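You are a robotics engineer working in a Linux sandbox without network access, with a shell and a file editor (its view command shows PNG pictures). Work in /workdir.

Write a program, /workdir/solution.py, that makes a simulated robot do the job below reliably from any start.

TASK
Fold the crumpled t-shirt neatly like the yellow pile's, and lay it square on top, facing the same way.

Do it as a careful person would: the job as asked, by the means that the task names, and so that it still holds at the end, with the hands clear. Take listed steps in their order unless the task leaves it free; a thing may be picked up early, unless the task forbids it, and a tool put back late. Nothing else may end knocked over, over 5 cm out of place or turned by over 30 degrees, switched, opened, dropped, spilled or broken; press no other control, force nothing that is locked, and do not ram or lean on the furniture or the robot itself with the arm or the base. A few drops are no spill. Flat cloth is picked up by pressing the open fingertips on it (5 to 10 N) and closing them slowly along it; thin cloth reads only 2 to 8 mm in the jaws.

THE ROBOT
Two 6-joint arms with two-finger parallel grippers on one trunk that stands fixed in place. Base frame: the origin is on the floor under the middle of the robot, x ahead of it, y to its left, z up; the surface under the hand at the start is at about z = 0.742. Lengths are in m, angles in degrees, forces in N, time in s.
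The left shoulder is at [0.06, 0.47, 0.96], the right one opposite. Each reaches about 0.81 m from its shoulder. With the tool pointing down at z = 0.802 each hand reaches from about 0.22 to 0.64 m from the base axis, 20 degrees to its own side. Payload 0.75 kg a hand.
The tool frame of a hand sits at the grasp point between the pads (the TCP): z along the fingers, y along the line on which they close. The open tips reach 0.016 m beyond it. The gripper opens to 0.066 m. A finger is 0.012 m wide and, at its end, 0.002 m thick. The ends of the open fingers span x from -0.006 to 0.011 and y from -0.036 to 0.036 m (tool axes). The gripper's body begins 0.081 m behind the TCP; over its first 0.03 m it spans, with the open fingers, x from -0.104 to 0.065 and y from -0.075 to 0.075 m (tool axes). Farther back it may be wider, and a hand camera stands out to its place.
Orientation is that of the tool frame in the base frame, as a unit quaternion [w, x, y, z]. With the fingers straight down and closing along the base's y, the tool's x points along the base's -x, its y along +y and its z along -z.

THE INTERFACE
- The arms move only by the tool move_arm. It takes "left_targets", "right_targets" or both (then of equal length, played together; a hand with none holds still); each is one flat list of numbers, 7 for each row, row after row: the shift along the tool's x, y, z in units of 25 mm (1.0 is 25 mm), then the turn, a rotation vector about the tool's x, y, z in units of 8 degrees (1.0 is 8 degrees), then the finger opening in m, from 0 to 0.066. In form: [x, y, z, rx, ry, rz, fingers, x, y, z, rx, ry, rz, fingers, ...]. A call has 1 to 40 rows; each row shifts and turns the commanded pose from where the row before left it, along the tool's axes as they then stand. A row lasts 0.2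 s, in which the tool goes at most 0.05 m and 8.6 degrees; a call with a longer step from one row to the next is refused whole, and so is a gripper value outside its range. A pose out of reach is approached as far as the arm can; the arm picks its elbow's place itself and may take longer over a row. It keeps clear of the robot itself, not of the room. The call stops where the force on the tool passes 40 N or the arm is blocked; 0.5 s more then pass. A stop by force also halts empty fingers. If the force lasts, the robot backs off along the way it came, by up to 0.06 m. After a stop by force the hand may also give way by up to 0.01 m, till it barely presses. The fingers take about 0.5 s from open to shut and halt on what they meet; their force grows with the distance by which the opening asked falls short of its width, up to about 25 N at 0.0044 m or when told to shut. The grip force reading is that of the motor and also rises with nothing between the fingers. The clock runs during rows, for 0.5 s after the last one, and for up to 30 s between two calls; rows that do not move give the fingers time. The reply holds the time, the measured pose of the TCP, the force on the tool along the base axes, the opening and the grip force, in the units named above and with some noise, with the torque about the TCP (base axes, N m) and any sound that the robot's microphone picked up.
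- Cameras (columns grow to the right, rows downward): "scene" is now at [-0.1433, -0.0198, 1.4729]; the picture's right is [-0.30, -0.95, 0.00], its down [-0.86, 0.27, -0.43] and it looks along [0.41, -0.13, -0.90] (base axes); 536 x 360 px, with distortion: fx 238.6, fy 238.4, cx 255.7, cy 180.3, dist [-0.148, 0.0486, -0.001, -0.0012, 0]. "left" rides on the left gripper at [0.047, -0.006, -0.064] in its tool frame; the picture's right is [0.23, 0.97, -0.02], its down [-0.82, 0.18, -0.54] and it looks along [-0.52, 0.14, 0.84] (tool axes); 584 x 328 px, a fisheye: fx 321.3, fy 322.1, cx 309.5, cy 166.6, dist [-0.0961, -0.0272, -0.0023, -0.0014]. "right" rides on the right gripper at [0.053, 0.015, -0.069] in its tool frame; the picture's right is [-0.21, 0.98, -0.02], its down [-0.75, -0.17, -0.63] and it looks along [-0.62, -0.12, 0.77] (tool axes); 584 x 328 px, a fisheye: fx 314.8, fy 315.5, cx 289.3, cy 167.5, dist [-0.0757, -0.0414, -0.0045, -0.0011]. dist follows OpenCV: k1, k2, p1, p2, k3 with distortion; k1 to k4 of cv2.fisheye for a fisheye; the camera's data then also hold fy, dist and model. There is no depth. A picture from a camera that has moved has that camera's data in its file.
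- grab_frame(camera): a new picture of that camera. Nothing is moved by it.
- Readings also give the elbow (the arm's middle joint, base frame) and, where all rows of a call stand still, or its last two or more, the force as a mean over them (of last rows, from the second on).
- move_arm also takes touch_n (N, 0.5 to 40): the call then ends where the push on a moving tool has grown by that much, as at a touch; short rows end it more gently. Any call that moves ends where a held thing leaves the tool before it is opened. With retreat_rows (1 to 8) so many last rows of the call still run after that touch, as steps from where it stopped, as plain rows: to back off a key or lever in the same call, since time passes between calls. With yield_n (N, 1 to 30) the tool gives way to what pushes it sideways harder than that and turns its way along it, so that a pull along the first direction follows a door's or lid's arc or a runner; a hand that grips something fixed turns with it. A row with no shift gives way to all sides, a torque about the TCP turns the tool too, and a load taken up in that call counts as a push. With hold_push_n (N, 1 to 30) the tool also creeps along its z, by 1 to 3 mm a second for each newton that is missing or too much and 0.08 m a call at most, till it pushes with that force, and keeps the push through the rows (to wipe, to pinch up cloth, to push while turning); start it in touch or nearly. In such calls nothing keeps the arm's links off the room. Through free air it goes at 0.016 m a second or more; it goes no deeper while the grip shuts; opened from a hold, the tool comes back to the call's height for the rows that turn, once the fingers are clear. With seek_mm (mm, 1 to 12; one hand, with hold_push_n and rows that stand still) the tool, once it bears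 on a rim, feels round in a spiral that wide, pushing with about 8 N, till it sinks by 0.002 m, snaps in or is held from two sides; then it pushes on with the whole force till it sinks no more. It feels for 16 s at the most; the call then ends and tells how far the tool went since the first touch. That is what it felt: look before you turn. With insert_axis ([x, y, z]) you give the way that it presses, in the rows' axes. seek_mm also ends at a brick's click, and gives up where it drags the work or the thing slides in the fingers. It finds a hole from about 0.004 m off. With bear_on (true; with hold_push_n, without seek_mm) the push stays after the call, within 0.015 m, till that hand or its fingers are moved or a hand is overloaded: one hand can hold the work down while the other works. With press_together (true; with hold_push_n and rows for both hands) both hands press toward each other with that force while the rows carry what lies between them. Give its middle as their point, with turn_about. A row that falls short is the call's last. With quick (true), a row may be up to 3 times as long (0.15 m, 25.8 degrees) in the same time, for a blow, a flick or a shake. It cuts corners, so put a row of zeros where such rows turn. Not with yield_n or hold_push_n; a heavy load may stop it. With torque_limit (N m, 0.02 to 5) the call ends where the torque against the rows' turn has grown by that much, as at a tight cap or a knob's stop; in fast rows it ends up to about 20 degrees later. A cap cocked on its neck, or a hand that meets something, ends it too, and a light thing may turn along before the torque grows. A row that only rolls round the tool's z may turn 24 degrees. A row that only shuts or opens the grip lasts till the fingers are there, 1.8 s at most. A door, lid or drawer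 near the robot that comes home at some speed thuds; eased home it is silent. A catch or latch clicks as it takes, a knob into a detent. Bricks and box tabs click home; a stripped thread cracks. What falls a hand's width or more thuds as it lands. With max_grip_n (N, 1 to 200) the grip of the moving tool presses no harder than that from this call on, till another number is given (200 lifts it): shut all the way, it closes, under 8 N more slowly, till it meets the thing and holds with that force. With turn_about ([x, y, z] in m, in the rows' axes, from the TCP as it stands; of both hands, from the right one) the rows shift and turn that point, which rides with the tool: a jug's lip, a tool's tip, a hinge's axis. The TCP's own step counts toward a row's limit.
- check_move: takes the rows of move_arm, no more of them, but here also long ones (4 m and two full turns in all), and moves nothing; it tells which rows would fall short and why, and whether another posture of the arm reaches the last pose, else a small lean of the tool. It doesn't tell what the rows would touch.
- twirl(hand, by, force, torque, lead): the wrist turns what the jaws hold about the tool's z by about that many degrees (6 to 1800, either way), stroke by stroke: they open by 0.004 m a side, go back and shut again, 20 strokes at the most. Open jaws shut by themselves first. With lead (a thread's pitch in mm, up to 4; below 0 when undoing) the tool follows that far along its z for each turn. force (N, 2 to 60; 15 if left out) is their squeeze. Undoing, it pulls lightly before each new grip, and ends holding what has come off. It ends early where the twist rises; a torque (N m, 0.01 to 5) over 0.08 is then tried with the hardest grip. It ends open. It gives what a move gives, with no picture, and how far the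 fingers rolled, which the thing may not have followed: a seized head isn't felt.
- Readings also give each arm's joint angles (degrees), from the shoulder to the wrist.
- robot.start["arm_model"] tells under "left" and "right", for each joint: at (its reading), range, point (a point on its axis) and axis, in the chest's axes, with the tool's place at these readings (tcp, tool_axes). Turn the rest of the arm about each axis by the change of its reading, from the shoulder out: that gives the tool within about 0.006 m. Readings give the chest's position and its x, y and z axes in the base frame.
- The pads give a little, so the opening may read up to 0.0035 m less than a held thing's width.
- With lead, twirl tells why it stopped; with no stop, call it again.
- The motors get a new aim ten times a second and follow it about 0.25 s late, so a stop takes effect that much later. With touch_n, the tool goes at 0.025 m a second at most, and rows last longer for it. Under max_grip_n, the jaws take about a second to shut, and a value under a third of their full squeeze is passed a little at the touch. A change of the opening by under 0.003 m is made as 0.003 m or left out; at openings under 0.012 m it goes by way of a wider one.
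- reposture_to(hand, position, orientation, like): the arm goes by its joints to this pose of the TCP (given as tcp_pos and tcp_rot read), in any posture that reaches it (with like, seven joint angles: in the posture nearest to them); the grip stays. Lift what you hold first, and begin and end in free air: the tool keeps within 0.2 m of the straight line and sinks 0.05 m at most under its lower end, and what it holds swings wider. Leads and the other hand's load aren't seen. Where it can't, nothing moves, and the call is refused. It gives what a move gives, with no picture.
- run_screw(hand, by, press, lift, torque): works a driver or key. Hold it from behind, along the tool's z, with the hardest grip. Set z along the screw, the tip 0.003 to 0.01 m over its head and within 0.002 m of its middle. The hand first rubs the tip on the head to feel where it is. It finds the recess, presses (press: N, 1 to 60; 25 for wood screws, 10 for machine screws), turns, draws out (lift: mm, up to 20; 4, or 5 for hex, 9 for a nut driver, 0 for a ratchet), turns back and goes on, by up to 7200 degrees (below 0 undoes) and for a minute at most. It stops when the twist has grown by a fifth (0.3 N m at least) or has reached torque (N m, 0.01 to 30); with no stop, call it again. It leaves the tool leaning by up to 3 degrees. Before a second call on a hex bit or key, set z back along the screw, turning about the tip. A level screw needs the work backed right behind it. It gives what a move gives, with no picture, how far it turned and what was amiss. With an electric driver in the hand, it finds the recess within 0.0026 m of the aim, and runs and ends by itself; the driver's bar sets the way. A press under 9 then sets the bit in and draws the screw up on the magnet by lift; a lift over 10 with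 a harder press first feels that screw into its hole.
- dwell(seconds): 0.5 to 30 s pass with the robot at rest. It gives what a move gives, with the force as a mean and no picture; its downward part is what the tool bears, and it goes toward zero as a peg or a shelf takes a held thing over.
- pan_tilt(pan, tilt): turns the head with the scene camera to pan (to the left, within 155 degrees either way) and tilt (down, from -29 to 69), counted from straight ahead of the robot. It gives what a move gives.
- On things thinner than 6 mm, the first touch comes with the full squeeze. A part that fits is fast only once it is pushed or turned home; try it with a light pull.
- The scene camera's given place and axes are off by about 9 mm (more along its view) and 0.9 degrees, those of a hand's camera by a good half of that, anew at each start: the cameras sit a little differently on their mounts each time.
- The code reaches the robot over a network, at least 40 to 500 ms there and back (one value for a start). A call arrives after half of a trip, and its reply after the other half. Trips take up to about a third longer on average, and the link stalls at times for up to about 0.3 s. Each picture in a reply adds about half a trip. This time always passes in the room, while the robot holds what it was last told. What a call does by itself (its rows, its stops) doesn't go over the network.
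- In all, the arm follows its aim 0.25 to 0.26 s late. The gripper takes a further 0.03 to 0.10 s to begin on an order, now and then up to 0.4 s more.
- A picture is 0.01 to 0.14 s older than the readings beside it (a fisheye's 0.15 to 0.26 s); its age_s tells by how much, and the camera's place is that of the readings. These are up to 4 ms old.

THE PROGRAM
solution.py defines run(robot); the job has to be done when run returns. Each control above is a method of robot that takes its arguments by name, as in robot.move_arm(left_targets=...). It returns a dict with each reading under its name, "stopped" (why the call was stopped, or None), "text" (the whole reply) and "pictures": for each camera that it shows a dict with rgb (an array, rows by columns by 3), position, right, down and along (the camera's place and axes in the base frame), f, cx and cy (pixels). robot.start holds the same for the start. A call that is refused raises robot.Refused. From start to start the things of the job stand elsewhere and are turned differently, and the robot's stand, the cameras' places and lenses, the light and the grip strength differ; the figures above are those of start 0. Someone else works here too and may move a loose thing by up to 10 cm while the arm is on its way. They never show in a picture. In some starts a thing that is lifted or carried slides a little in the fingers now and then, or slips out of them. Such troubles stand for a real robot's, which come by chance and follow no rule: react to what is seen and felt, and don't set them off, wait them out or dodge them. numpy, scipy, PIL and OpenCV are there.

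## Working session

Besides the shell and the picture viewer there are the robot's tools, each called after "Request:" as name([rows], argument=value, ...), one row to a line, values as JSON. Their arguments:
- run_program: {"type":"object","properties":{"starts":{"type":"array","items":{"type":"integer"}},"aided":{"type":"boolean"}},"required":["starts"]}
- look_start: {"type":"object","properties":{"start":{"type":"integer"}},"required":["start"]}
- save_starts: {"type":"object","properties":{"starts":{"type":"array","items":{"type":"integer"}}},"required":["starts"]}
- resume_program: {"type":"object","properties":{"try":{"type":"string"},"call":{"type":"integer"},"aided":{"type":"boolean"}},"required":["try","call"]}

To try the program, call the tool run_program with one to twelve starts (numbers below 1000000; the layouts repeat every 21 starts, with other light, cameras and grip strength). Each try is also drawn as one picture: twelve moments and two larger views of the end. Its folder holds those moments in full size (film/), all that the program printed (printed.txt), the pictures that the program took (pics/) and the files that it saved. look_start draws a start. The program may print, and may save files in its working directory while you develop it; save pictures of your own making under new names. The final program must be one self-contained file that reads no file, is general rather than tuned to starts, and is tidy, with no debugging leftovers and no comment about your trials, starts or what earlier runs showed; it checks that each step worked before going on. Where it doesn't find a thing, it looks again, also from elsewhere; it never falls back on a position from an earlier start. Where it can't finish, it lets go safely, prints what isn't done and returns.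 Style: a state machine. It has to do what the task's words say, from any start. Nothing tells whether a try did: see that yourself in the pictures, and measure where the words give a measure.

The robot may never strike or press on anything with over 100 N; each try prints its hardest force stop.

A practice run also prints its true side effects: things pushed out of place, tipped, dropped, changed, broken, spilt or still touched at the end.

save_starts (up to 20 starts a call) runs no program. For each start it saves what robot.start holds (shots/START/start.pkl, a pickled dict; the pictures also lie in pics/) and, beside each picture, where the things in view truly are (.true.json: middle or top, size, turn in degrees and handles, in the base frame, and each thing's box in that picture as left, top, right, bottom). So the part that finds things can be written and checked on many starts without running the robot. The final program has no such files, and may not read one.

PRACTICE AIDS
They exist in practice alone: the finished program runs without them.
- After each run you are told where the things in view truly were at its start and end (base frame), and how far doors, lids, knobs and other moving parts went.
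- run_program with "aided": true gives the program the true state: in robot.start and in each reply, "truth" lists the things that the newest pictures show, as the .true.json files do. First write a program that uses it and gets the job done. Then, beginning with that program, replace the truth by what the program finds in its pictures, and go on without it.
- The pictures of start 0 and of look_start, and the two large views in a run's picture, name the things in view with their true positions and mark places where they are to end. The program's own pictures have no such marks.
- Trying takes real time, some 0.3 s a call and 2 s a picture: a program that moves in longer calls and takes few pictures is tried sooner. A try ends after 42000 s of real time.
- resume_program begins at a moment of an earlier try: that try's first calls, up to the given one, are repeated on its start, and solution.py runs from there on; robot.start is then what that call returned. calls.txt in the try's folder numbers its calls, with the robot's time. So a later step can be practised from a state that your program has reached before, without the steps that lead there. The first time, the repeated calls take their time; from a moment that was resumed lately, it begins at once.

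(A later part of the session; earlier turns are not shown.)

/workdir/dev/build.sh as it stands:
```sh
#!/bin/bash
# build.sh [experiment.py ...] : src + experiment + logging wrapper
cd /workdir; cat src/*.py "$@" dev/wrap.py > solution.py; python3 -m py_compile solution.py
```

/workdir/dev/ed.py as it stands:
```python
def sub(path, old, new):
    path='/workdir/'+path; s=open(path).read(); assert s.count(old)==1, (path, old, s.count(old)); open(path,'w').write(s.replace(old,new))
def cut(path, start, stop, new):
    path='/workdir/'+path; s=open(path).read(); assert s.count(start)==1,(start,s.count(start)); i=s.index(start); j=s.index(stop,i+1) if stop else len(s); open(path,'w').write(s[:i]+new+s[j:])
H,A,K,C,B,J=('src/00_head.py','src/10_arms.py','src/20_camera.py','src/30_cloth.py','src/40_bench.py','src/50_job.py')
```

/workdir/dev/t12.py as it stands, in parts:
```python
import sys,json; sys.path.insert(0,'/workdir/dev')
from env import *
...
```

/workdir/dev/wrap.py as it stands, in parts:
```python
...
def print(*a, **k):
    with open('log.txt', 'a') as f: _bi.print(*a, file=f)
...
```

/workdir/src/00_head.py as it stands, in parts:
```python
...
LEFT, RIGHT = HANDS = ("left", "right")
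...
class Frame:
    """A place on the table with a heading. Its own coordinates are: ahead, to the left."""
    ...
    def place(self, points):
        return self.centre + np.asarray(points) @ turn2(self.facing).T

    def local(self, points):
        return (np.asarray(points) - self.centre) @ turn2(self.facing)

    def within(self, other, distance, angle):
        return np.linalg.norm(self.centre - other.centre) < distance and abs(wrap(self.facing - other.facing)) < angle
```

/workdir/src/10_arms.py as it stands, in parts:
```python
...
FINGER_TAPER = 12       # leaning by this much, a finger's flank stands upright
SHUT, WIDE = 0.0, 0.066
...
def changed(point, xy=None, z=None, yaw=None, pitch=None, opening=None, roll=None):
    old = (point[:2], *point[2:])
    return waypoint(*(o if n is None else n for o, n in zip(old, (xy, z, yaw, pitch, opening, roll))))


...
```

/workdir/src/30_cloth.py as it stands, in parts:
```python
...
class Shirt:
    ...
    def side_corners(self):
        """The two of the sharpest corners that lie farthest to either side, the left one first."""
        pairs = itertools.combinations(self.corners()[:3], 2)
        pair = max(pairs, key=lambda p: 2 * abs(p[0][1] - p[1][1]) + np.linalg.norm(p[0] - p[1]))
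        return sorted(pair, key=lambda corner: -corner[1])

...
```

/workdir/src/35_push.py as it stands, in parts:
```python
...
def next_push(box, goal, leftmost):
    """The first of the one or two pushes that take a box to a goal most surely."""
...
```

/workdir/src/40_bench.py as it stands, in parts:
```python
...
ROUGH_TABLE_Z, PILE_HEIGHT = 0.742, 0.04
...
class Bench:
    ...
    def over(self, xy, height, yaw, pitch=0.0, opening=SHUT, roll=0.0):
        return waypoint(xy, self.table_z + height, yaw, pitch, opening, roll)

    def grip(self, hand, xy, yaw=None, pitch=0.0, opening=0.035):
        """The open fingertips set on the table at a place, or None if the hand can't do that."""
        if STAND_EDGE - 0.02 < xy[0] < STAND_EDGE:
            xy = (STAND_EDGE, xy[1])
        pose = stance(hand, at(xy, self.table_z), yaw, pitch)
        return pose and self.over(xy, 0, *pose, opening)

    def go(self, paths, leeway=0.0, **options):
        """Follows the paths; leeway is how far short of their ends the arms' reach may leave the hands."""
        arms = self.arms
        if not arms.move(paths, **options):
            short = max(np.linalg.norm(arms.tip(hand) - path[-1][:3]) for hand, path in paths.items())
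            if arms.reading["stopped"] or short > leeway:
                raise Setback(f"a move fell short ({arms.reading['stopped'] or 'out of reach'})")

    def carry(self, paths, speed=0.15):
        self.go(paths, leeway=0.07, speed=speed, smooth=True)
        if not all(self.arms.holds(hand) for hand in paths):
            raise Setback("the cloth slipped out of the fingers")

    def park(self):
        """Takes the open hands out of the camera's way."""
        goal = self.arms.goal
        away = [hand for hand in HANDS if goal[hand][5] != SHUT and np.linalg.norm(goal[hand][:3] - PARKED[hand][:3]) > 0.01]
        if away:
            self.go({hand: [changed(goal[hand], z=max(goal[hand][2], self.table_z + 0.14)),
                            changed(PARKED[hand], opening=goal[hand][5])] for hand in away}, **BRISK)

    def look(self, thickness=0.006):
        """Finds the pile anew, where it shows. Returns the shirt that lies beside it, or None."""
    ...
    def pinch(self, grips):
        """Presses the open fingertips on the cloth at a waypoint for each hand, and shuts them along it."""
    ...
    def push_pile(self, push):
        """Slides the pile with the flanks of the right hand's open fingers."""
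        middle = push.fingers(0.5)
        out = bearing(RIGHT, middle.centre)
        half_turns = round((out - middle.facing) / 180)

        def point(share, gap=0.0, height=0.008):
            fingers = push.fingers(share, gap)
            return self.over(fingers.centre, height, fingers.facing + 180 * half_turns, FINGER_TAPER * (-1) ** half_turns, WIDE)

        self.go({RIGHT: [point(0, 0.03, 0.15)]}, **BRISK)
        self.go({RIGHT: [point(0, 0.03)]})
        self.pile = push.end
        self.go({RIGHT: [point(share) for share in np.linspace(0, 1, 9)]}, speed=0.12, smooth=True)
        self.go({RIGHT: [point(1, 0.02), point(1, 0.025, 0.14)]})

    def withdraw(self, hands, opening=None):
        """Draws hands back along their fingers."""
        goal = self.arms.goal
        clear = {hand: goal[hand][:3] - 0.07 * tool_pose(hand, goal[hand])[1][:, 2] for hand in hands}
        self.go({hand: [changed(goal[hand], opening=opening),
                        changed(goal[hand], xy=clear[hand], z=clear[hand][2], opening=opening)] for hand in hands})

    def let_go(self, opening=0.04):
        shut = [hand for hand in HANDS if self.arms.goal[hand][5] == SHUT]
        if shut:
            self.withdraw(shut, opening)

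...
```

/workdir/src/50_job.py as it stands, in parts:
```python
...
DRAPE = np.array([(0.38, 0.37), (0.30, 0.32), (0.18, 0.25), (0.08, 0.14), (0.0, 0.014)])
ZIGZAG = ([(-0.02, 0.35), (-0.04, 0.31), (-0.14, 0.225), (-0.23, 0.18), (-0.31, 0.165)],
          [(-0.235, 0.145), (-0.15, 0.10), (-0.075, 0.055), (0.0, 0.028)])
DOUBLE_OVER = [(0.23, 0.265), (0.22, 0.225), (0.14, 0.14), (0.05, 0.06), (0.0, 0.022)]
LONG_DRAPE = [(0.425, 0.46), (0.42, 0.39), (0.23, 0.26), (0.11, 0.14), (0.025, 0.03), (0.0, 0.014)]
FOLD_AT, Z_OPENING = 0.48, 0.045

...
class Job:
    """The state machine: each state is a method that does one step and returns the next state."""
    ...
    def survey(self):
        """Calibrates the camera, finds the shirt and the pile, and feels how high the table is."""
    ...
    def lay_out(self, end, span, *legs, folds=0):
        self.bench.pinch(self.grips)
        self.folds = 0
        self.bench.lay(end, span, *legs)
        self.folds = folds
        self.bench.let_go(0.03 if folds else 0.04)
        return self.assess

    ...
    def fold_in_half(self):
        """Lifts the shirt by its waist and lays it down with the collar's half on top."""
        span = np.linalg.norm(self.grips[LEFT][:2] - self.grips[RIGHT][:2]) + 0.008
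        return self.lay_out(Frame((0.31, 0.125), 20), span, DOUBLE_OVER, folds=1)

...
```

```bash
cd /workdir && cat > /tmp/e.py <<'EOF'
import sys; sys.path.insert(0,'/workdir/dev')
from ed import *
cut(J,'ZIGZAG =','DOUBLE_OVER','''ZIGZAG = (np.array([(-0.035, 0.35), (-0.02, 0.31), (0.08, 0.23), (0.245, 0.172)]),
          np.array([(0.165, 0.14), (0.11, 0.088), (0.05, 0.038), (0.0, 0.03)]))
''')
sub(J,'FOLD_AT, Z_OPENING = 0.48, 0.045','''FOLD_AT, Z_OPENING = 0.47, 0.052

HALVING_PLACE = Frame((0.378, 0.258), -58)      # of the halved shirt's waist
WORK_PLACE = Frame((0.372, -0.125), -15)        # of the pile while both hands have to reach it''')
sub(J,'self.lay_out(Frame((0.31, 0.125), 20), span','self.lay_out(HALVING_PLACE, span')
sub(B,'''        half_turns = round((out - middle.facing) / 180)
''','''        half_turns = round((out - middle.facing) / 180)
        pitch = FINGER_TAPER * (-1) ** half_turns if push.toward else 0
''')
sub(B,'180 * half_turns, FINGER_TAPER * (-1) ** half_turns, WIDE','180 * half_turns, pitch, WIDE')
EOF
python3 /tmp/e.py; cat > dev/x2.py <<'EOF'
def truth_piles(b):
    return [(np.round(t['centre'], 3).tolist(), t['yaw'] + 90, t.get('tilt')) for t in (b.robot.truth or []) if t['name'].startswith('folded yellow')]
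def run(robot):
    job = Job(robot); b = job.bench; A = b.arms
    job.survey(); shirt = b.look(); home = b.pile
    print('HOME', home.centre, home.facing, truth_piles(b))
    b.pinch({LEFT: b.grip(LEFT, shirt.side_corners()[0])})
    b.carry({LEFT: [changed(A.goal[LEFT], z=b.table_z + 0.1), b.over((0.62, 0.25), 0.3, -20), b.over((0.64, 0.55), 0.1, 0)]}, speed=0.24)
    b.let_go(); b.look()
    def move(goal):
        for _ in range(5):
            if b.pile.within(goal, 0.01, 3.5): return
            p = next_push(b.pile, goal, -0.125)
            try: b.push_pile(p)
            except Setback as s: print('SETBACK', s)
            b.look(); print('PUSH', p.toward, round(p.strain, 2), 'aim', p.end.centre, round(p.end.facing), 'miss', p.end.local(b.pile.centre), round(b.pile.facing - p.end.facing, 1), truth_piles(b))
    move(WORK_PLACE)
    def dry(name, paths):
        try: b.go(paths, leeway=0.0)
        except Setback as s: print('SETBACK', name, s)
    S = HALVING_PLACE
    g = {LEFT: b.grip(LEFT, S.place([0.02, -0.09]), S.facing), RIGHT: b.grip(RIGHT, S.place([0.17, -0.09]), S.facing, -16)}
    print('GRIPS', g)
    dry('pick', {h: [changed(g[h], z=g[h][2] + 0.12), changed(g[h], z=g[h][2] + 0.004)] for h in HANDS})
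    end = Frame(b.pile.place([-0.012, -0.078]), b.pile.facing + 90); sw = b.pile.facing - S.facing
    for leg in ZIGZAG:
        dry('z', {h: [b.over(end.place([a, s * 0.078]), z + PILE_HEIGHT, g[h][3] + sw, g[h][4], 0.015) for a, z in leg] for h, s in zip(HANDS, (1, -1))})
    try: b.withdraw(HANDS, 0.03)
    except Setback as s: print('SETBACK withdraw', s)
    b.look(); print('AFTER', truth_piles(b))
    move(home)
    dry('half', {h: [b.over(S.place([a, s * 0.135]), z, S.facing - s * 90, 0, 0.015) for a, z in DOUBLE_OVER] for h, s in zip(HANDS, (1, -1))})
    try: b.withdraw(HANDS, 0.03)
    except Setback as s: print('SETBACK withdraw', s)
    b.park()
EOF
dev/build.sh dev/x2.py
```

```text
(no output)
```

Request:
run_program(starts=[0,1,2,3,4,8,10,13,15,19], aided=true)

```text
start 0: the program ran to its end; ended at 137 s after 79 calls; force stops 0; side effects: none; picture: runs/034_start0/film.png
truly, at the start (base frame, m): yellow souvenir t-shirt middle [0.412, 0.068, 0.77], its own corners (two of the hem, then the upper outer ends) [[0.347, 0.073, 0.744], [0.392, -0.007, 0.744], [0.427, -0.027, 0.743], [0.352, 0.14, 0.743]], the middle of its top edge [0.514, 0.068, 0.744], 20% lying open; folded yellow t-shirt middle [0.323, -0.268, 0.773], turned -83.0 degrees; folded yellow t-shirt middle [0.335, -0.26, 0.752], turned -86.0 degrees
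truly, at the end (base frame, m): yellow souvenir t-shirt middle [0.619, 0.376, 0.762], its own corners (two of the hem, then the upper outer ends) [[0.631, 0.352, 0.743], [0.539, 0.279, 0.744], [0.578, 0.216, 0.743], [0.633, 0.506, 0.751]], the middle of its top edge [0.667, 0.336, 0.744], 27% lying open; folded yellow t-shirt middle [0.319, -0.272, 0.773], turned -85.0 degrees; folded yellow t-shirt middle [0.334, -0.27, 0.752], turned -85.0 degrees

start 1: the program ran to its end; ended at 157 s after 91 calls; force stops 0; side effects: none; picture: runs/034_start1/film.png
truly, at the start (base frame, m): yellow souvenir t-shirt middle [0.494, 0.022, 0.767], its own corners (two of the hem, then the upper outer ends) [[0.432, 0.045, 0.741], [0.454, -0.044, 0.741], [0.482, -0.074, 0.74], [0.456, 0.108, 0.74]], the middle of its top edge [0.592, -0.006, 0.741], 20% lying open; folded yellow t-shirt middle [0.505, -0.301, 0.77], turned -95.0 degrees; folded yellow t-shirt middle [0.515, -0.304, 0.749], turned -98.0 degrees
truly, at the end (base frame, m): yellow souvenir t-shirt middle [0.613, 0.376, 0.757], its own corners (two of the hem, then the upper outer ends) [[0.623, 0.356, 0.741], [0.529, 0.254, 0.741], [0.59, 0.205, 0.744], [0.636, 0.556, 0.74]], the middle of its top edge [0.725, 0.339, 0.741], 38% lying open

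start 2: the program ran to its end; ended at 175 s after 97 calls; force stops 0; side effects: gr tees was pushed out of place; picture: runs/034_start2/film.png
truly, at the start (base frame, m): yellow souvenir t-shirt middle [0.459, -0.115, 0.768], its own corners (two of the hem, then the upper outer ends) [[0.394, -0.113, 0.741], [0.443, -0.19, 0.741], [0.479, -0.209, 0.741], [0.396, -0.045, 0.741]], the middle of its top edge [0.561, -0.11, 0.741], 20% lying open; folded yellow t-shirt middle [0.445, -0.505, 0.771], turned -88.0 degrees; folded yellow t-shirt middle [0.458, -0.496, 0.75], turned -90.0 degrees
truly, at the end (base frame, m): yellow souvenir t-shirt middle [0.652, 0.444, 0.747], its own corners (two of the hem, then the upper outer ends) [[0.678, 0.381, 0.766], [0.72, 0.374, 0.744], [0.7, 0.33, 0.741], [0.588, 0.519, 0.674]], the middle of its top edge [0.603, 0.331, 0.79], 27% lying open; folded yellow t-shirt middle [0.386, -0.502, 0.771], turned -96.0 degrees; folded yellow t-shirt middle [0.395, -0.503, 0.75], turned -96.0 degrees

start 3: the program ran to its end; ended at 150 s after 91 calls; force stops 0; side effects: none; picture: runs/034_start3/film.png
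truly, at the start (base frame, m): yellow souvenir t-shirt middle [0.492, -0.047, 0.765], its own corners (two of the hem, then the upper outer ends) [[0.428, -0.035, 0.739], [0.464, -0.119, 0.739], [0.496, -0.144, 0.738], [0.441, 0.031, 0.738]], the middle of its top edge [0.593, -0.059, 0.739], 21% lying open
truly, at the end (base frame, m): yellow souvenir t-shirt middle [0.622, 0.375, 0.75], its own corners (two of the hem, then the upper outer ends) [[0.612, 0.37, 0.739], [0.541, 0.254, 0.739], [0.601, 0.203, 0.746], [0.647, 0.511, 0.678]], the middle of its top edge [0.723, 0.347, 0.739], 33% lying open; folded yellow t-shirt middle [0.543, -0.428, 0.768], turned -85.0 degrees

start 4: the program ran to its end; ended at 165 s after 97 calls; force stops 0; side effects: none; picture: runs/034_start4/film.png
truly, at the start (base frame, m): yellow souvenir t-shirt middle [0.408, -0.011, 0.765], its own corners (two of the hem, then the upper outer ends) [[0.357, 0.03, 0.739], [0.35, -0.061, 0.739], [0.367, -0.098, 0.738], [0.4, 0.082, 0.738]], the middle of its top edge [0.493, -0.068, 0.739], 20% lying open; folded yellow t-shirt middle [0.351, -0.306, 0.768], turned -118.0 degrees; folded yellow t-shirt middle [0.359, -0.303, 0.747], turned -121.0 degrees
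truly, at the end (base frame, m): yellow souvenir t-shirt middle [0.613, 0.383, 0.756], its own corners (two of the hem, then the upper outer ends) [[0.59, 0.344, 0.738], [0.509, 0.27, 0.738], [0.606, 0.205, 0.748], [0.643, 0.534, 0.738]], the middle of its top edge [0.725, 0.354, 0.739], 40% lying open; folded yellow t-shirt middle [0.343, -0.299, 0.768], turned -127.0 degrees; folded yellow t-shirt middle [0.349, -0.302, 0.747], turned -126.0 degrees

start 8: the program ran to its end; ended at 114 s after 67 calls; force stops 0; side effects: none; picture: runs/034_start8/film.png
truly, at the start (base frame, m): yellow souvenir t-shirt middle [0.403, 0.071, 0.76], its own corners (two of the hem, then the upper outer ends) [[0.339, 0.062, 0.734], [0.4, -0.006, 0.734], [0.439, -0.019, 0.733], [0.33, 0.129, 0.733]], the middle of its top edge [0.503, 0.092, 0.734], 20% lying open; folded yellow t-shirt middle [0.424, -0.266, 0.763], turned -56.0 degrees; folded yellow t-shirt middle [0.429, -0.261, 0.742], turned -59.0 degrees
truly, at the end (base frame, m): yellow souvenir t-shirt middle [0.597, 0.369, 0.754], its own corners (two of the hem, then the upper outer ends) [[0.592, 0.366, 0.734], [0.517, 0.282, 0.734], [0.55, 0.203, 0.734], [0.604, 0.52, 0.763]], the middle of its top edge [0.664, 0.342, 0.734], 26% lying open

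start 10: the program ran to its end; ended at 115 s after 67 calls; force stops 0; side effects: none; picture: runs/034_start10/film.png
truly, at the start (base frame, m): yellow souvenir t-shirt middle [0.372, -0.171, 0.768], its own corners (two of the hem, then the upper outer ends) [[0.306, -0.172, 0.742], [0.359, -0.247, 0.742], [0.396, -0.264, 0.741], [0.306, -0.105, 0.741]], the middle of its top edge [0.473, -0.162, 0.742], 20% lying open; folded yellow t-shirt middle [0.323, -0.483, 0.771], turned -114.0 degrees; folded yellow t-shirt middle [0.333, -0.481, 0.75], turned -117.0 degrees
truly, at the end (base frame, m): yellow souvenir t-shirt middle [0.605, 0.356, 0.727], its own corners (two of the hem, then the upper outer ends) [[0.59, 0.385, 0.742], [0.518, 0.257, 0.745], [0.598, 0.198, 0.746], [0.673, 0.405, 0.545]], the middle of its top edge [0.716, 0.338, 0.742], 26% lying open; folded yellow t-shirt middle [0.315, -0.481, 0.771], turned -116.0 degrees; folded yellow t-shirt middle [0.324, -0.488, 0.75], turned -116.0 degrees

start 13: the program ran to its end; ended at 27 s after 23 calls; force stops 0; side effects: gr tee is still touched; picture: runs/034_start13/film.png
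truly, at the start (base frame, m): yellow souvenir t-shirt middle [0.305, 0.049, 0.759], its own corners (two of the hem, then the upper outer ends) [[0.244, 0.071, 0.733], [0.266, -0.018, 0.733], [0.295, -0.047, 0.733], [0.267, 0.134, 0.733]], the middle of its top edge [0.404, 0.022, 0.733], 20% lying open; folded yellow t-shirt middle [0.463, -0.258, 0.763], turned -100.0 degrees; folded yellow t-shirt middle [0.473, -0.259, 0.741], turned -102.0 degrees
truly, at the end (base frame, m): yellow souvenir t-shirt middle [0.305, 0.049, 0.759], its own corners (two of the hem, then the upper outer ends) [[0.244, 0.071, 0.733], [0.266, -0.018, 0.734], [0.295, -0.047, 0.733], [0.267, 0.134, 0.732]], the middle of its top edge [0.404, 0.022, 0.733], 20% lying open; folded yellow t-shirt middle [0.473, -0.259, 0.741], turned -102.0 degrees; folded yellow t-shirt middle [0.463, -0.258, 0.763], turned -100.0 degrees
CRASH

start 15: the program ran to its end; ended at 153 s after 95 calls; force stops 0; side effects: none; picture: runs/034_start15/film.png
truly, at the start (base frame, m): yellow souvenir t-shirt middle [0.442, 0.008, 0.761], its own corners (two of the hem, then the upper outer ends) [[0.378, 0.022, 0.734], [0.412, -0.063, 0.734], [0.444, -0.089, 0.734], [0.393, 0.087, 0.734]], the middle of its top edge [0.543, -0.007, 0.734], 20% lying open; folded yellow t-shirt middle [0.329, -0.289, 0.764], turned -71.0 degrees; folded yellow t-shirt middle [0.338, -0.28, 0.743], turned -74.0 degrees
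truly, at the end (base frame, m): yellow souvenir t-shirt middle [0.615, 0.377, 0.75], its own corners (two of the hem, then the upper outer ends) [[0.606, 0.371, 0.734], [0.53, 0.279, 0.734], [0.576, 0.211, 0.734], [0.641, 0.533, 0.735]], the middle of its top edge [0.714, 0.335, 0.734], 32% lying open; folded yellow t-shirt middle [0.319, -0.282, 0.764], turned -68.0 degrees

start 19: the program ran to its end; ended at 129 s after 73 calls; force stops 0; side effects: none; picture: runs/034_start19/film.png
truly, at the start (base frame, m): yellow souvenir t-shirt middle [0.427, -0.122, 0.771], its own corners (two of the hem, then the upper outer ends) [[0.37, -0.088, 0.745], [0.376, -0.18, 0.745], [0.398, -0.214, 0.744], [0.405, -0.031, 0.744]], the middle of its top edge [0.518, -0.167, 0.745], 21% lying open; folded yellow t-shirt middle [0.304, -0.479, 0.774], turned -103.0 degrees; folded yellow t-shirt middle [0.314, -0.483, 0.753], turned -106.0 degrees
truly, at the end (base frame, m): yellow souvenir t-shirt middle [0.62, 0.37, 0.752], its own corners (two of the hem, then the upper outer ends) [[0.616, 0.357, 0.744], [0.535, 0.261, 0.744], [0.595, 0.202, 0.744], [0.674, 0.49, 0.652]], the middle of its top edge [0.707, 0.336, 0.745], 31% lying open; folded yellow t-shirt middle [0.31, -0.481, 0.774], turned -104.0 degrees; folded yellow t-shirt middle [0.323, -0.494, 0.753], turned -104.0 degrees
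```

```bash
cd /workdir; for s in 0 1 2 3 4 8 10 13 15 19; do echo "== $s"; grep -E "^(HOME|PUSH|SETBACK|AFTER|Traceback|[A-Za-z.]*(Error|Setback))|^  #.*\['" runs/034_start$s/log.txt | cut -c1-330; done
```

```text
== 0
HOME [ 0.325 -0.265] 7.219744964556254 [([0.323, -0.268, 0.773], 7.0, 0)]
PUSH 90 0.75 aim [ 0.372 -0.125] -15 miss [-0.016  0.005] 1.0 []
PUSH -90 0.55 aim [ 0.358 -0.16 ] -14 miss [-0.008 -0.003] -3.3 []
PUSH 90 0.65 aim [ 0.372 -0.125] -15 miss [-0.004  0.005] 0.8 []
AFTER []
PUSH -90 0.53 aim [ 0.325 -0.265] 7 miss [-0.002 -0.003] -6.4 [([0.322, -0.27, 0.773], 1.0, 0), ([0.333, -0.272, 0.752], 1.0, 0)]
PUSH -90 0.03 aim [ 0.324 -0.304] 1 miss [-0.008 -0.002] -5.3 [([0.313, -0.306, 0.773], -5.0, 0), ([0.324, -0.315, 0.752], -5.0, 0)]
PUSH 90 0.57 aim [ 0.325 -0.265] 7 miss [-0.006  0.017] -0.7 [([0.315, -0.251, 0.773], 7.0, 0)]
PUSH -90 0.78 aim [ 0.325 -0.265] 7 miss [-0.004 -0.005] -2.3 [([0.319, -0.272, 0.773], 5.0, 0), ([0.334, -0.27, 0.752], 5.0, 0)]
== 1
HOME [ 0.501 -0.3  ] -5.418614489378783 []
PUSH 90 0.39 aim [ 0.507 -0.184] -20 miss [0.003 0.01 ] 4.8 []
PUSH 180 1.01 aim [ 0.447 -0.135] -15 miss [-0.015 -0.019] 6.2 []
PUSH 180 0.81 aim [ 0.369 -0.128] -13 miss [-0.014 -0.012] 8.0 []
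PUSH -90 0.4 aim [ 0.353 -0.171] -15 miss [ 0.001 -0.004] 0.3 []
PUSH 90 0.27 aim [ 0.372 -0.125] -15 miss [-0.005  0.007] 4.5 []
  #60 t=97.4 w=228 rows=28  ['right hand out of reach, approached as far as the arm can: row 16 (row 16: joint 5 at its end (1 is at the shoulder); short by 0.006 m and 1.0 degrees)']
SETBACK z a move fell short (out of reach)
AFTER []
PUSH -90 0.67 aim [ 0.399 -0.285] -3 miss [-0.003  0.004] 1.0 []
PUSH 0 0.48 aim [ 0.501 -0.3  ] -5 miss [0.01  0.016] 7.1 []
PUSH 90 0.34 aim [ 0.516 -0.235] -5 miss [-0.004  0.01 ] 5.3 []
PUSH -90 0.34 aim [ 0.501 -0.3  ] -5 miss [0.006 0.006] 1.6 []
== 2
HOME [ 0.452 -0.505] 3.0735936432777105 [([0.445, -0.505, 0.771], 2.0, 0), ([0.458, -0.496, 0.75], 0.0, 0)]
PUSH 90 0.72 aim [ 0.372 -0.125] -15 miss [ 0.061 -0.   ] -4.7 []
PUSH -180 0.38 aim [ 0.372 -0.125] -15 miss [-0.005  0.007] -11.2 []
PUSH -90 0.94 aim [ 0.369 -0.185] -21 miss [-0.018 -0.007] -8.4 []
PUSH 90 0.49 aim [ 0.372 -0.125] -15 miss [0.009 0.009] -5.4 []
PUSH -90 0.79 aim [ 0.375 -0.128] -17 miss [ 0.001 -0.004] -8.9 []
AFTER []
PUSH -90 0.87 aim [ 0.449 -0.508] 5 miss [-0.124  0.009] -25.5 [([0.318, -0.509, 0.771], -21.0, 0), ([0.327, -0.516, 0.75], -19.0, 0)]
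PUSH 90 1.59 aim [ 0.385 -0.445] 15 miss [-0.03   0.011] -5.5 [([0.347, -0.444, 0.771], 9.0, 0), ([0.358, -0.439, 0.75], 9.0, 0)]
PUSH -90 0.83 aim [ 0.397 -0.515] 13 miss [-0.031 -0.008] -10.7 [([0.362, -0.528, 0.771], 2.0, 0), ([0.375, -0.524, 0.75], 2.0, 0)]
PUSH -90 1.0 aim [ 0.399 -0.589] 1 miss [-0.026 -0.01 ] -5.8 [([0.365, -0.595, 0.771], -5.0, 0), ([0.377, -0.592, 0.75], -4.0, 0)]
PUSH 90 0.63 aim [ 0.403 -0.509] -1 miss [-0.01   0.007] -5.7 [([0.386, -0.502, 0.771], -6.0, 0), ([0.395, -0.503, 0.75], -6.0, 0)]
== 3
HOME [ 0.541 -0.421] 2.2454644457179955 [([0.543, -0.426, 0.768], 2.0, 0)]
PUSH 90 0.62 aim [ 0.522 -0.206] -24 miss [-0.01   0.002] 9.0 []
PUSH 180 0.81 aim [ 0.372 -0.125] -15 miss [-0.004 -0.021] 6.2 []
PUSH 90 0.55 aim [ 0.369 -0.122] -13 miss [-0.003  0.005] 5.2 []
PUSH -90 0.75 aim [ 0.369 -0.128] -13 miss [-0.    -0.006] 1.8 []
PUSH 90 0.19 aim [ 0.369 -0.122] -13 miss [-0.001  0.004] 5.4 []
AFTER []
PUSH -90 0.36 aim [ 0.414 -0.431] 7 miss [-0.002  0.003] 3.7 [([0.413, -0.435, 0.768], 10.0, 0), ([0.425, -0.43, 0.747], 10.0, 0)]
PUSH 0 0.39 aim [ 0.541 -0.421] 2 miss [0.006 0.016] 7.5 []
PUSH 90 0.19 aim [ 0.541 -0.381] 6 miss [-0.005 -0.   ] 5.3 []
PUSH -90 0.45 aim [ 0.541 -0.421] 2 miss [ 0.001 -0.002] 3.0 [([0.543, -0.428, 0.768], 5.0, 0)]
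== 4
HOME [ 0.352 -0.303] -28.326152511098297 [([0.351, -0.306, 0.768], -28.0, 0), ([0.359, -0.303, 0.747], -31.0, 0)]
PUSH 90 0.64 aim [ 0.372 -0.125] -15 miss [0.048 0.006] -3.0 []
PUSH -180 0.72 aim [ 0.372 -0.125] -15 miss [-0.005  0.01 ] -7.1 []
PUSH -90 0.81 aim [ 0.37  -0.185] -15 miss [-0.015 -0.001] -6.6 []
PUSH 90 0.29 aim [ 0.372 -0.125] -15 miss [0.006 0.01 ] -3.7 []
PUSH -90 0.3 aim [ 0.375 -0.128] -17 miss [ 0. -0.] -5.7 []
AFTER []
PUSH -90 0.72 aim [ 0.352 -0.303] -28 miss [-0.019 -0.002] -8.7 [([0.333, -0.297, 0.768], -37.0, 0), ([0.339, -0.3, 0.747], -36.0, 0)]
PUSH 90 0.4 aim [ 0.365 -0.263] -28 miss [0.    0.012] -4.3 []
PUSH -90 0.49 aim [ 0.352 -0.303] -28 miss [-0.013 -0.001] -8.0 [([0.339, -0.3, 0.768], -37.0, 0), ([0.345, -0.302, 0.747], -36.0, 0)]
PUSH 90 0.33 aim [ 0.371 -0.263] -28 miss [0.002 0.013] -4.3 []
PUSH -90 0.26 aim [ 0.352 -0.303] -28 miss [-0.01   0.001] -8.7 [([0.343, -0.299, 0.768], -37.0, 0), ([0.349, -0.302, 0.747], -36.0, 0)]
== 8
HOME [ 0.425 -0.263] 33.723371112692185 []
PUSH 90 0.47 aim [ 0.372 -0.125] -15 miss [0.015 0.006] 0.2 []
PUSH -180 0.42 aim [ 0.375 -0.122] -16 miss [-0.001  0.002] -2.3 []
AFTER []
PUSH -90 0.36 aim [ 0.375 -0.298] 34 miss [ 0.009 -0.   ] -5.5 [([0.381, -0.297, 0.763], 28.0, 0)]
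PUSH 0 0.58 aim [ 0.425 -0.263] 34 miss [ 0.015 -0.008] -7.5 []
PUSH 180 0.96 aim [ 0.425 -0.263] 34 miss [ 0.    -0.001] -2.8 []
== 10
HOME [ 0.323 -0.477] -24.56004563234949 [([0.323, -0.483, 0.771], -24.0, 0), ([0.333, -0.481, 0.75], -27.0, 0)]
PUSH 90 0.47 aim [ 0.372 -0.125] -15 miss [0.024 0.002] 3.5 []
PUSH -180 0.34 aim [ 0.372 -0.125] -15 miss [-0.006 -0.004] -0.3 []
AFTER []
PUSH -90 0.52 aim [ 0.323 -0.477] -25 miss [-0.018 -0.001] -3.5 [([0.307, -0.476, 0.771], -28.0, 0), ([0.315, -0.482, 0.75], -26.0, 0)]
PUSH 90 0.11 aim [ 0.336 -0.412] -23 miss [-0.005  0.012] 3.3 [([0.337, -0.404, 0.771], -19.0, 0), ([0.347, -0.416, 0.75], -19.0, 0)]
PUSH -90 0.49 aim [ 0.323 -0.477] -25 miss [-0.008 -0.002] -1.3 [([0.315, -0.481, 0.771], -26.0, 0), ([0.324, -0.488, 0.75], -26.0, 0)]
== 13
HOME [ 0.465 -0.253] -9.74432967069994 []
Traceback (most recent call last):
== 15
HOME [ 0.325 -0.287] 18.335929145773143 [([0.329, -0.289, 0.764], 19.0, 0)]
PUSH 90 0.91 aim [ 0.369 -0.122] -17 miss [-0.031  0.012] 4.2 []
PUSH -90 0.48 aim [ 0.343 -0.185] -12 miss [-0.01 -0.  ] -1.2 []
PUSH 90 0.81 aim [ 0.372 -0.125] -15 miss [-0.015  0.013] 4.3 []
PUSH -90 0.47 aim [ 0.361 -0.16 ] -13 miss [-0.006 -0.001] -0.7 []
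PUSH 90 0.48 aim [ 0.372 -0.125] -15 miss [-0.007  0.013] 4.1 []
  #60 t=94.6 w=262 rows=28  ['right hand out of reach, approached as far as the arm can: row 16 (row 16: joint 5 at its end (1 is at the shoulder); short by 0.016 m and 2.0 degrees)']
SETBACK z a move fell short (out of reach)
AFTER []
PUSH -90 0.7 aim [ 0.325 -0.287] 18 miss [ 0.01  -0.005] -0.1 [([0.341, -0.29, 0.764], 18.0, 0)]
PUSH 180 0.28 aim [ 0.328 -0.29 ] 19 miss [-0.014 -0.   ] 2.8 [([0.319, -0.296, 0.764], 22.0, 0), ([0.326, -0.298, 0.743], 22.0, 0)]
PUSH -90 0.17 aim [ 0.33 -0.33] 16 miss [-0.002 -0.005] -0.8 [([0.334, -0.336, 0.764], 16.0, 0), ([0.341, -0.334, 0.743], 15.0, 0)]
PUSH 90 0.46 aim [ 0.325 -0.287] 18 miss [-0.008  0.01 ] 3.1 [([0.319, -0.282, 0.764], 22.0, 0)]
SETBACK a move fell short (out of reach)
PUSH -90 0.74 aim [ 0.322 -0.29 ] 19 miss [-0.004  0.011] 2.1 [([0.319, -0.282, 0.764], 22.0, 0), ([0.324, -0.283, 0.743], 21.0, 0)]
== 19
HOME [ 0.305 -0.475] -13.293232630862622 [([0.304, -0.479, 0.774], -13.0, 0), ([0.314, -0.483, 0.753], -16.0, 0)]
PUSH 90 0.13 aim [ 0.372 -0.125] -15 miss [-0.002  0.   ] 5.6 []
PUSH -90 0.43 aim [ 0.37  -0.135] -12 miss [-0.001 -0.007] -0.2 []
PUSH 90 0.35 aim [ 0.372 -0.125] -15 miss [-0.002  0.004] 5.0 []
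PUSH -90 0.87 aim [ 0.369 -0.128] -13 miss [ 0.003 -0.012] 0.5 []
PUSH 90 0.22 aim [ 0.372 -0.125] -15 miss [-0.002  0.003] 5.4 []
AFTER []
PUSH -90 0.03 aim [ 0.305 -0.475] -13 miss [ 0.006 -0.001] -0.1 [([0.31, -0.481, 0.774], -14.0, 0), ([0.323, -0.494, 0.753], -14.0, 0)]
```

```bash
cd /workdir && tail -22 runs/034_start13/log.txt | cut -c1-250; grep -B9 "^SETBACK a move" runs/034_start15/log.txt | cut -c1-400; grep -B3 "^line_up: a move\|^assess: a move" runs/033_start8/log.txt | cut -c1-420; sed -n '/^GRIPS/,/^AFTER/p' runs/034_start0/log.txt | cut -c1-200; tail -12 runs/034_start0/log.txt | cut -c1-200; grep -B9 "miss .-0.124" runs/034_start2/log.txt | cut -c1-200
```

```text
       l goal [  0.245   0.123   0.832 -61.966   0.   ] err [ 1.  9. -0.] F [-1.0, 1.1, -0.1] w 0.0352 0.0 J [61, 18, 0, 109, 0, 54, 0]
  #22 t=26.2 w=29 rows=2  
       l goal [  0.245   0.123   0.762 -61.966   0.   ] err [5. 1. 5.] F [-0.5, 0.7, 0.8] w 0.0352 0.0 J [61, 27, 0, 110, 0, 43, 0]
  #23 t=27.4 w=52 rows=3  ["left hand out of reach, approached as far as the arm can: row 3 (row 3: the arm would meet the robot's body; short by 0.011 m and 0.0 degrees)"]
       l goal [  0.239   0.124   0.73  -61.966   0.   ] err [ 9.  1. 16.] F [1.3, -0.6, 2.9] w 0.0352 0.1 J [61, 29, 0, 111, 0, 40, 0]
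Traceback (most recent call last):
  File "solution.py", line 1252, in run
    try: _run(_Proxy(robot))
         ~~~~^^^^^^^^^^^^^^^
  File "solution.py", line 1154, in run
    b.pinch({LEFT: b.grip(LEFT, shirt.side_corners()[0])})
    ~~~~~~~^^^^^^^^^^^^^^^^^^^^^^^^^^^^^^^^^^^^^^^^^^^^^^^
  File "solution.py", line 1228, in _pi2
    print('  pinch', grips, a, k); note('pinch', grips={h: (g[:2], *g[2:]) for h, g in grips.items()}); return _pi(s, grips, *a, **k)
                                                                                                               ~~~^^^^^^^^^^^^^^^^^^^
  File "solution.py", line 828, in pinch
    self.go({hand: [above(hand, 0.003 + lag[hand][2], lag[hand][:2] - skid[hand])] for hand in grips}, speed=0.08)
    ~~~~~~~^^^^^^^^^^^^^^^^^^^^^^^^^^^^^^^^^^^^^^^^^^^^^^^^^^^^^^^^^^^^^^^^^^^^^^^^^^^^^^^^^^^^^^^^^^^^^^^^^^^^^^^
  File "solution.py", line 751, in go
    raise Setback(f"a move fell short ({arms.reading['stopped'] or 'out of reach'})")
<run_path>.Setback: a move fell short (out of reach)

       r goal [  0.35   -0.405   0.873 -71.664 -12.   ] err [-4. -2. -6.] F [-0.2, 0.0, -1.3] w 0.066 0.1 J [4, 2, 0, 126, 14, 58, 67]
  #87 t=136.1 w=297 rows=5 {'quick': True} 
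       r goal [ 0.27 -0.6   1.06  0.    0.  ] err [-1. -4. -7.] F [-0.4, 0.2, -0.8] w 0.066 0.0 J [-32, -20, 0, 109, 1, 92, -32]
  picture 13 call #88 look/_bp2
PUSH 90 0.46 aim [ 0.325 -0.287] 18 miss [-0.008  0.01 ] 3.1 [([0.319, -0.282, 0.764], 22.0, 0)]
  #89 t=138.3 w=299 rows=6 {'quick': True} 
       r goal [  0.258  -0.17    0.883 111.458 -12.   ] err [-10.  -7.   3.] F [-1.3, -1.0, 0.8] w 0.066 0.0 J [64, 12, 0, 107, -10, 70, -44]
  #90 t=139.7 w=300 rows=4  ["right hand out of reach, approached as far as the arm can: row 4 (row 4: the arm would meet the robot's body; short by 0.012 m and 0.0 degrees)"]
       r goal [  0.258  -0.17    0.741 111.458 -12.   ] err [-4. -2. 14.] F [0.8, 0.4, 0.4] w 0.066 0.1 J [63, 29, 0, 111, -13, 48, -40]
SETBACK a move fell short (out of reach)
  #66 t=132.7 w=2344 rows=3  ["right hand out of reach, approached as far as the arm can: row 1 (row 1: the arm can't take that pose from this posture; short by 0.001 m and 3.0 degrees)"]
       l goal [  0.315   0.04    0.796 -69.605  30.   ] err [ 13. -37. -58.] F [1.0, 0.7, 0.9] w 0.0164 0.1 J [57, 40, 0, 100, 29, 13, -39]
       r goal [ 0.322 -0.113  0.804 60.395 30.   ] err [ 16.  29. -61.] F [4.6, 1.7, 19.1] w 0.0153 0.2 J [52, 32, 0, 118, 128, 5, -134]
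line_up: a move fell short (out of reach)
--
  #67 t=133.9 w=2386 rows=9 {'quick': True} ["right hand out of reach, approached as far as the arm can: row 1 (row 1: the arm can't take that pose from this posture; short by 0.063 m and 4.0 degrees)"]
       l goal [0.27 0.52 1.04 0.   0.  ] err [  52. -509. -249.] F [1.6, -2.1, -1.4] w 0.0166 0.0 J [58, 32, 0, 100, 17, 20, -27]
       r goal [ 0.27 -0.6   1.06  0.    0.  ] err [  60.  509. -318.] F [4.5, 2.1, 16.9] w 0.0155 0.1 J [53, 31, 0, 118, 114, 4, -120]
assess: a move fell short (out of reach)
--
  #68 t=134.9 w=2422 rows=11 {'quick': True} ["right hand out of reach, approached as far as the arm can: row 1 (row 1: the arm can't take that pose from this posture; short by 0.021 m and 21.0 degrees)"]
       l goal [0.27 0.52 1.04 0.   0.  ] err [  51. -508. -229.] F [-0.7, 1.4, 0.2] w 0.0166 0.0 J [60, 32, 0, 92, -1, 36, 14]
       r goal [ 0.27 -0.6   1.06  0.    0.  ] err [  59.  508. -318.] F [2.5, 1.9, 16.9] w 0.0155 0.1 J [53, 31, 0, 118, 108, 3, -113]
assess: a move fell short (out of reach)
--
  #69 t=135.9 w=2458 rows=11 {'quick': True} ["right hand out of reach, approached as far as the arm can: row 1 (row 1: the arm can't take that pose from this posture; short by 0.02 m and 21.0 degrees)"]
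       l goal [0.27 0.52 1.04 0.   0.  ] err [  54. -510. -217.] F [-0.3, 2.3, 1.1] w 0.0166 0.1 J [60, 34, 0, 84, -3, 48, 32]
       r goal [ 0.27 -0.6   1.06  0.    0.  ] err [  58.  508. -317.] F [3.1, 2.7, 16.6] w 0.0155 0.1 J [53, 31, 0, 118, 98, 3, -102]
assess: a move fell short (out of reach)
GRIPS {'left': array([  0.312,   0.193,   0.742, -58.   ,   0.   ,   0.035,   0.   ]), 'right': array([  0.392,   0.066,   0.742, -78.   , -22.   ,   0.035,   0.   ])}
  #47 t=73.9 w=224 rows=19  
       l goal [  0.312   0.193   0.746 -58.      0.   ] err [-2.  3.  1.] F [1.1, 0.3, 0.4] w 0.0352 0.1 J [47, 28, 0, 114, 0, 39, -11]
       r goal [  0.392   0.066   0.746 -78.    -22.   ] err [6. 2. 3.] F [0.0, -0.2, 0.7] w 0.035 0.0 J [53, 63, 0, 45, 19, 58, 123]
  #48 t=80.3 w=228 rows=28  
       l goal [  0.323   0.065   0.954 -14.206   0.   ] err [ -2.   0. -16.] F [1.4, -3.3, 1.1] w 0.0152 0.1 J [57, 29, 0, 69, 0, 85, 42]
       r goal [  0.474   0.027   0.954 -34.206 -22.   ] err [ 2. -1. -5.] F [-4.9, -3.8, -1.7] w 0.015 0.1 J [42, 52, 0, 32, 26, 76, 70]
  #49 t=82.8 w=230 rows=9  
       l goal [  0.263  -0.173   0.812 -14.206   0.   ] err [-2.  6. -9.] F [-0.4, 1.7, 1.2] w 0.0152 0.0 J [72, 62, 0, 37, 0, 59, 57]
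       r goal [  0.414  -0.211   0.812 -34.206 -22.   ] err [ 0.  3. -9.] F [2.6, 1.4, -1.5] w 0.015 0.1 J [28, 36, 0, 87, 21, 70, 52]
  #50 t=84.2 w=231 rows=3  
       l goal [  0.254  -0.145   0.876 -14.206   0.   ] err [ -2.   6. -30.] F [0.4, -2.4, -0.8] w 0.0302 0.0 J [72, 58, 0, 34, 0, 73, 58]
       r goal [  0.436  -0.226   0.877 -34.206 -22.   ] err [ -2.   3. -14.] F [-0.1, -0.2, -1.6] w 0.03 0.0 J [25, 33, 0, 81, 20, 80, 53]
  #51 t=87.2 w=233 rows=10 {'quick': True} 
       l goal [0.27 0.52 1.04 0.   0.  ] err [-2. -4. -4.] F [-2.6, -0.5, -0.8] w 0.0302 0.0 J [-12, -26, 0, 117, 0, 90, -12]
       r goal [ 0.27 -0.6   1.06  0.    0.  ] err [ -1.   5. -11.] F [0.1, 1.0, -0.8] w 0.03 0.1 J [-31, -22, 0, 111, 1, 92, -31]
  picture 7 call #52 look/_bp2
AFTER []
       r goal [ 0.27 -0.6   1.06  0.    0.  ] err [-2.  5. -6.] F [-1.4, 1.3, -0.8] w 0.066 0.0 J [-31, -22, 0, 111, 1, 93, -31]
  picture 11 call #76 look/_bp2
PUSH -90 0.78 aim [ 0.325 -0.265] 7 miss [-0.004 -0.005] -2.3 [([0.319, -0.272, 0.773], 5.0, 0), ([0.334, -0.27, 0.752], 5.0, 0)]
  #77 t=132.0 w=274 rows=32  
       l goal [   0.492    0.33     0.764 -148.       0.   ] err [ -5.   1. -14.] F [3.2, -1.1, -1.3] w 0.0152 0.1 J [18, 38, 0, 93, 0, 51, -130]
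       r goal [ 0.264  0.186  0.764 32.     0.   ] err [8. 1. 1.] F [0.3, -0.2, 0.3] w 0.0154 0.0 J [73, 66, 0, 40, -1, 45, 40]
  #78 t=133.6 w=275 rows=3  
       l goal [   0.492    0.33     0.834 -148.       0.   ] err [ -9.   3. -19.] F [-0.5, 0.2, -2.6] w 0.0302 0.0 J [18, 30, 0, 91, 0, 61, -130]
       r goal [ 0.253  0.153  0.825 32.     0.   ] err [ 9.  2. -5.] F [-1.9, -6.0, 0.1] w 0.0304 0.1 J [73, 65, 0, 27, -1, 71, 41]
  #79 t=136.9 w=277 rows=11 {'quick': True} 
       l goal [0.27 0.52 1.04 0.   0.  ] err [ 2. -0. -4.] F [1.6, -0.3, 0.5] w 0.0302 0.0 J [-13, -25, 0, 116, 0, 90, -14]
       r goal [ 0.27 -0.6   1.06  0.    0.  ] err [-4.  3. -8.] F [-0.9, 1.3, -2.0] w 0.0304 0.0 J [-32, -23, 0, 111, 1, 92, -32]
  #66 t=116.7 w=282 rows=4  
       r goal [  0.387  -0.001   0.747  64.306 -12.   ] err [ 4.  0. -1.] F [1.1, 0.8, 0.4] w 0.066 0.1 J [56, 64, 0, 42, -2, 78, -8]
  #67 t=121.0 w=289 rows=18  
       r goal [  0.395  -0.419   0.747  94.974 -12.   ] err [ 4.  5. -3.] F [1.8, 2.1, -1.4] w 0.066 0.0 J [17, 26, 0, 121, -19, 38, -63]
  #68 t=122.7 w=291 rows=5  
       r goal [  0.393  -0.394   0.879  94.974 -12.   ] err [ 1.  1. -7.] F [-0.4, 0.1, -0.5] w 0.066 0.0 J [20, 8, 0, 115, -13, 62, -67]
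  #69 t=124.7 w=292 rows=6 {'quick': True} 
       r goal [ 0.27 -0.6   1.06  0.    0.  ] err [ 2.  2. -8.] F [0.2, 0.0, -1.1] w 0.066 0.1 J [-32, -20, 0, 109, 0, 92, -32]
  picture 10 call #70 look/_bp2
PUSH -90 0.87 aim [ 0.449 -0.508] 5 miss [-0.124  0.009] -25.5 [([0.318, -0.509, 0.771], -21.0, 0), ([0.327, -0.516, 0.75], -19.0, 0)]
```

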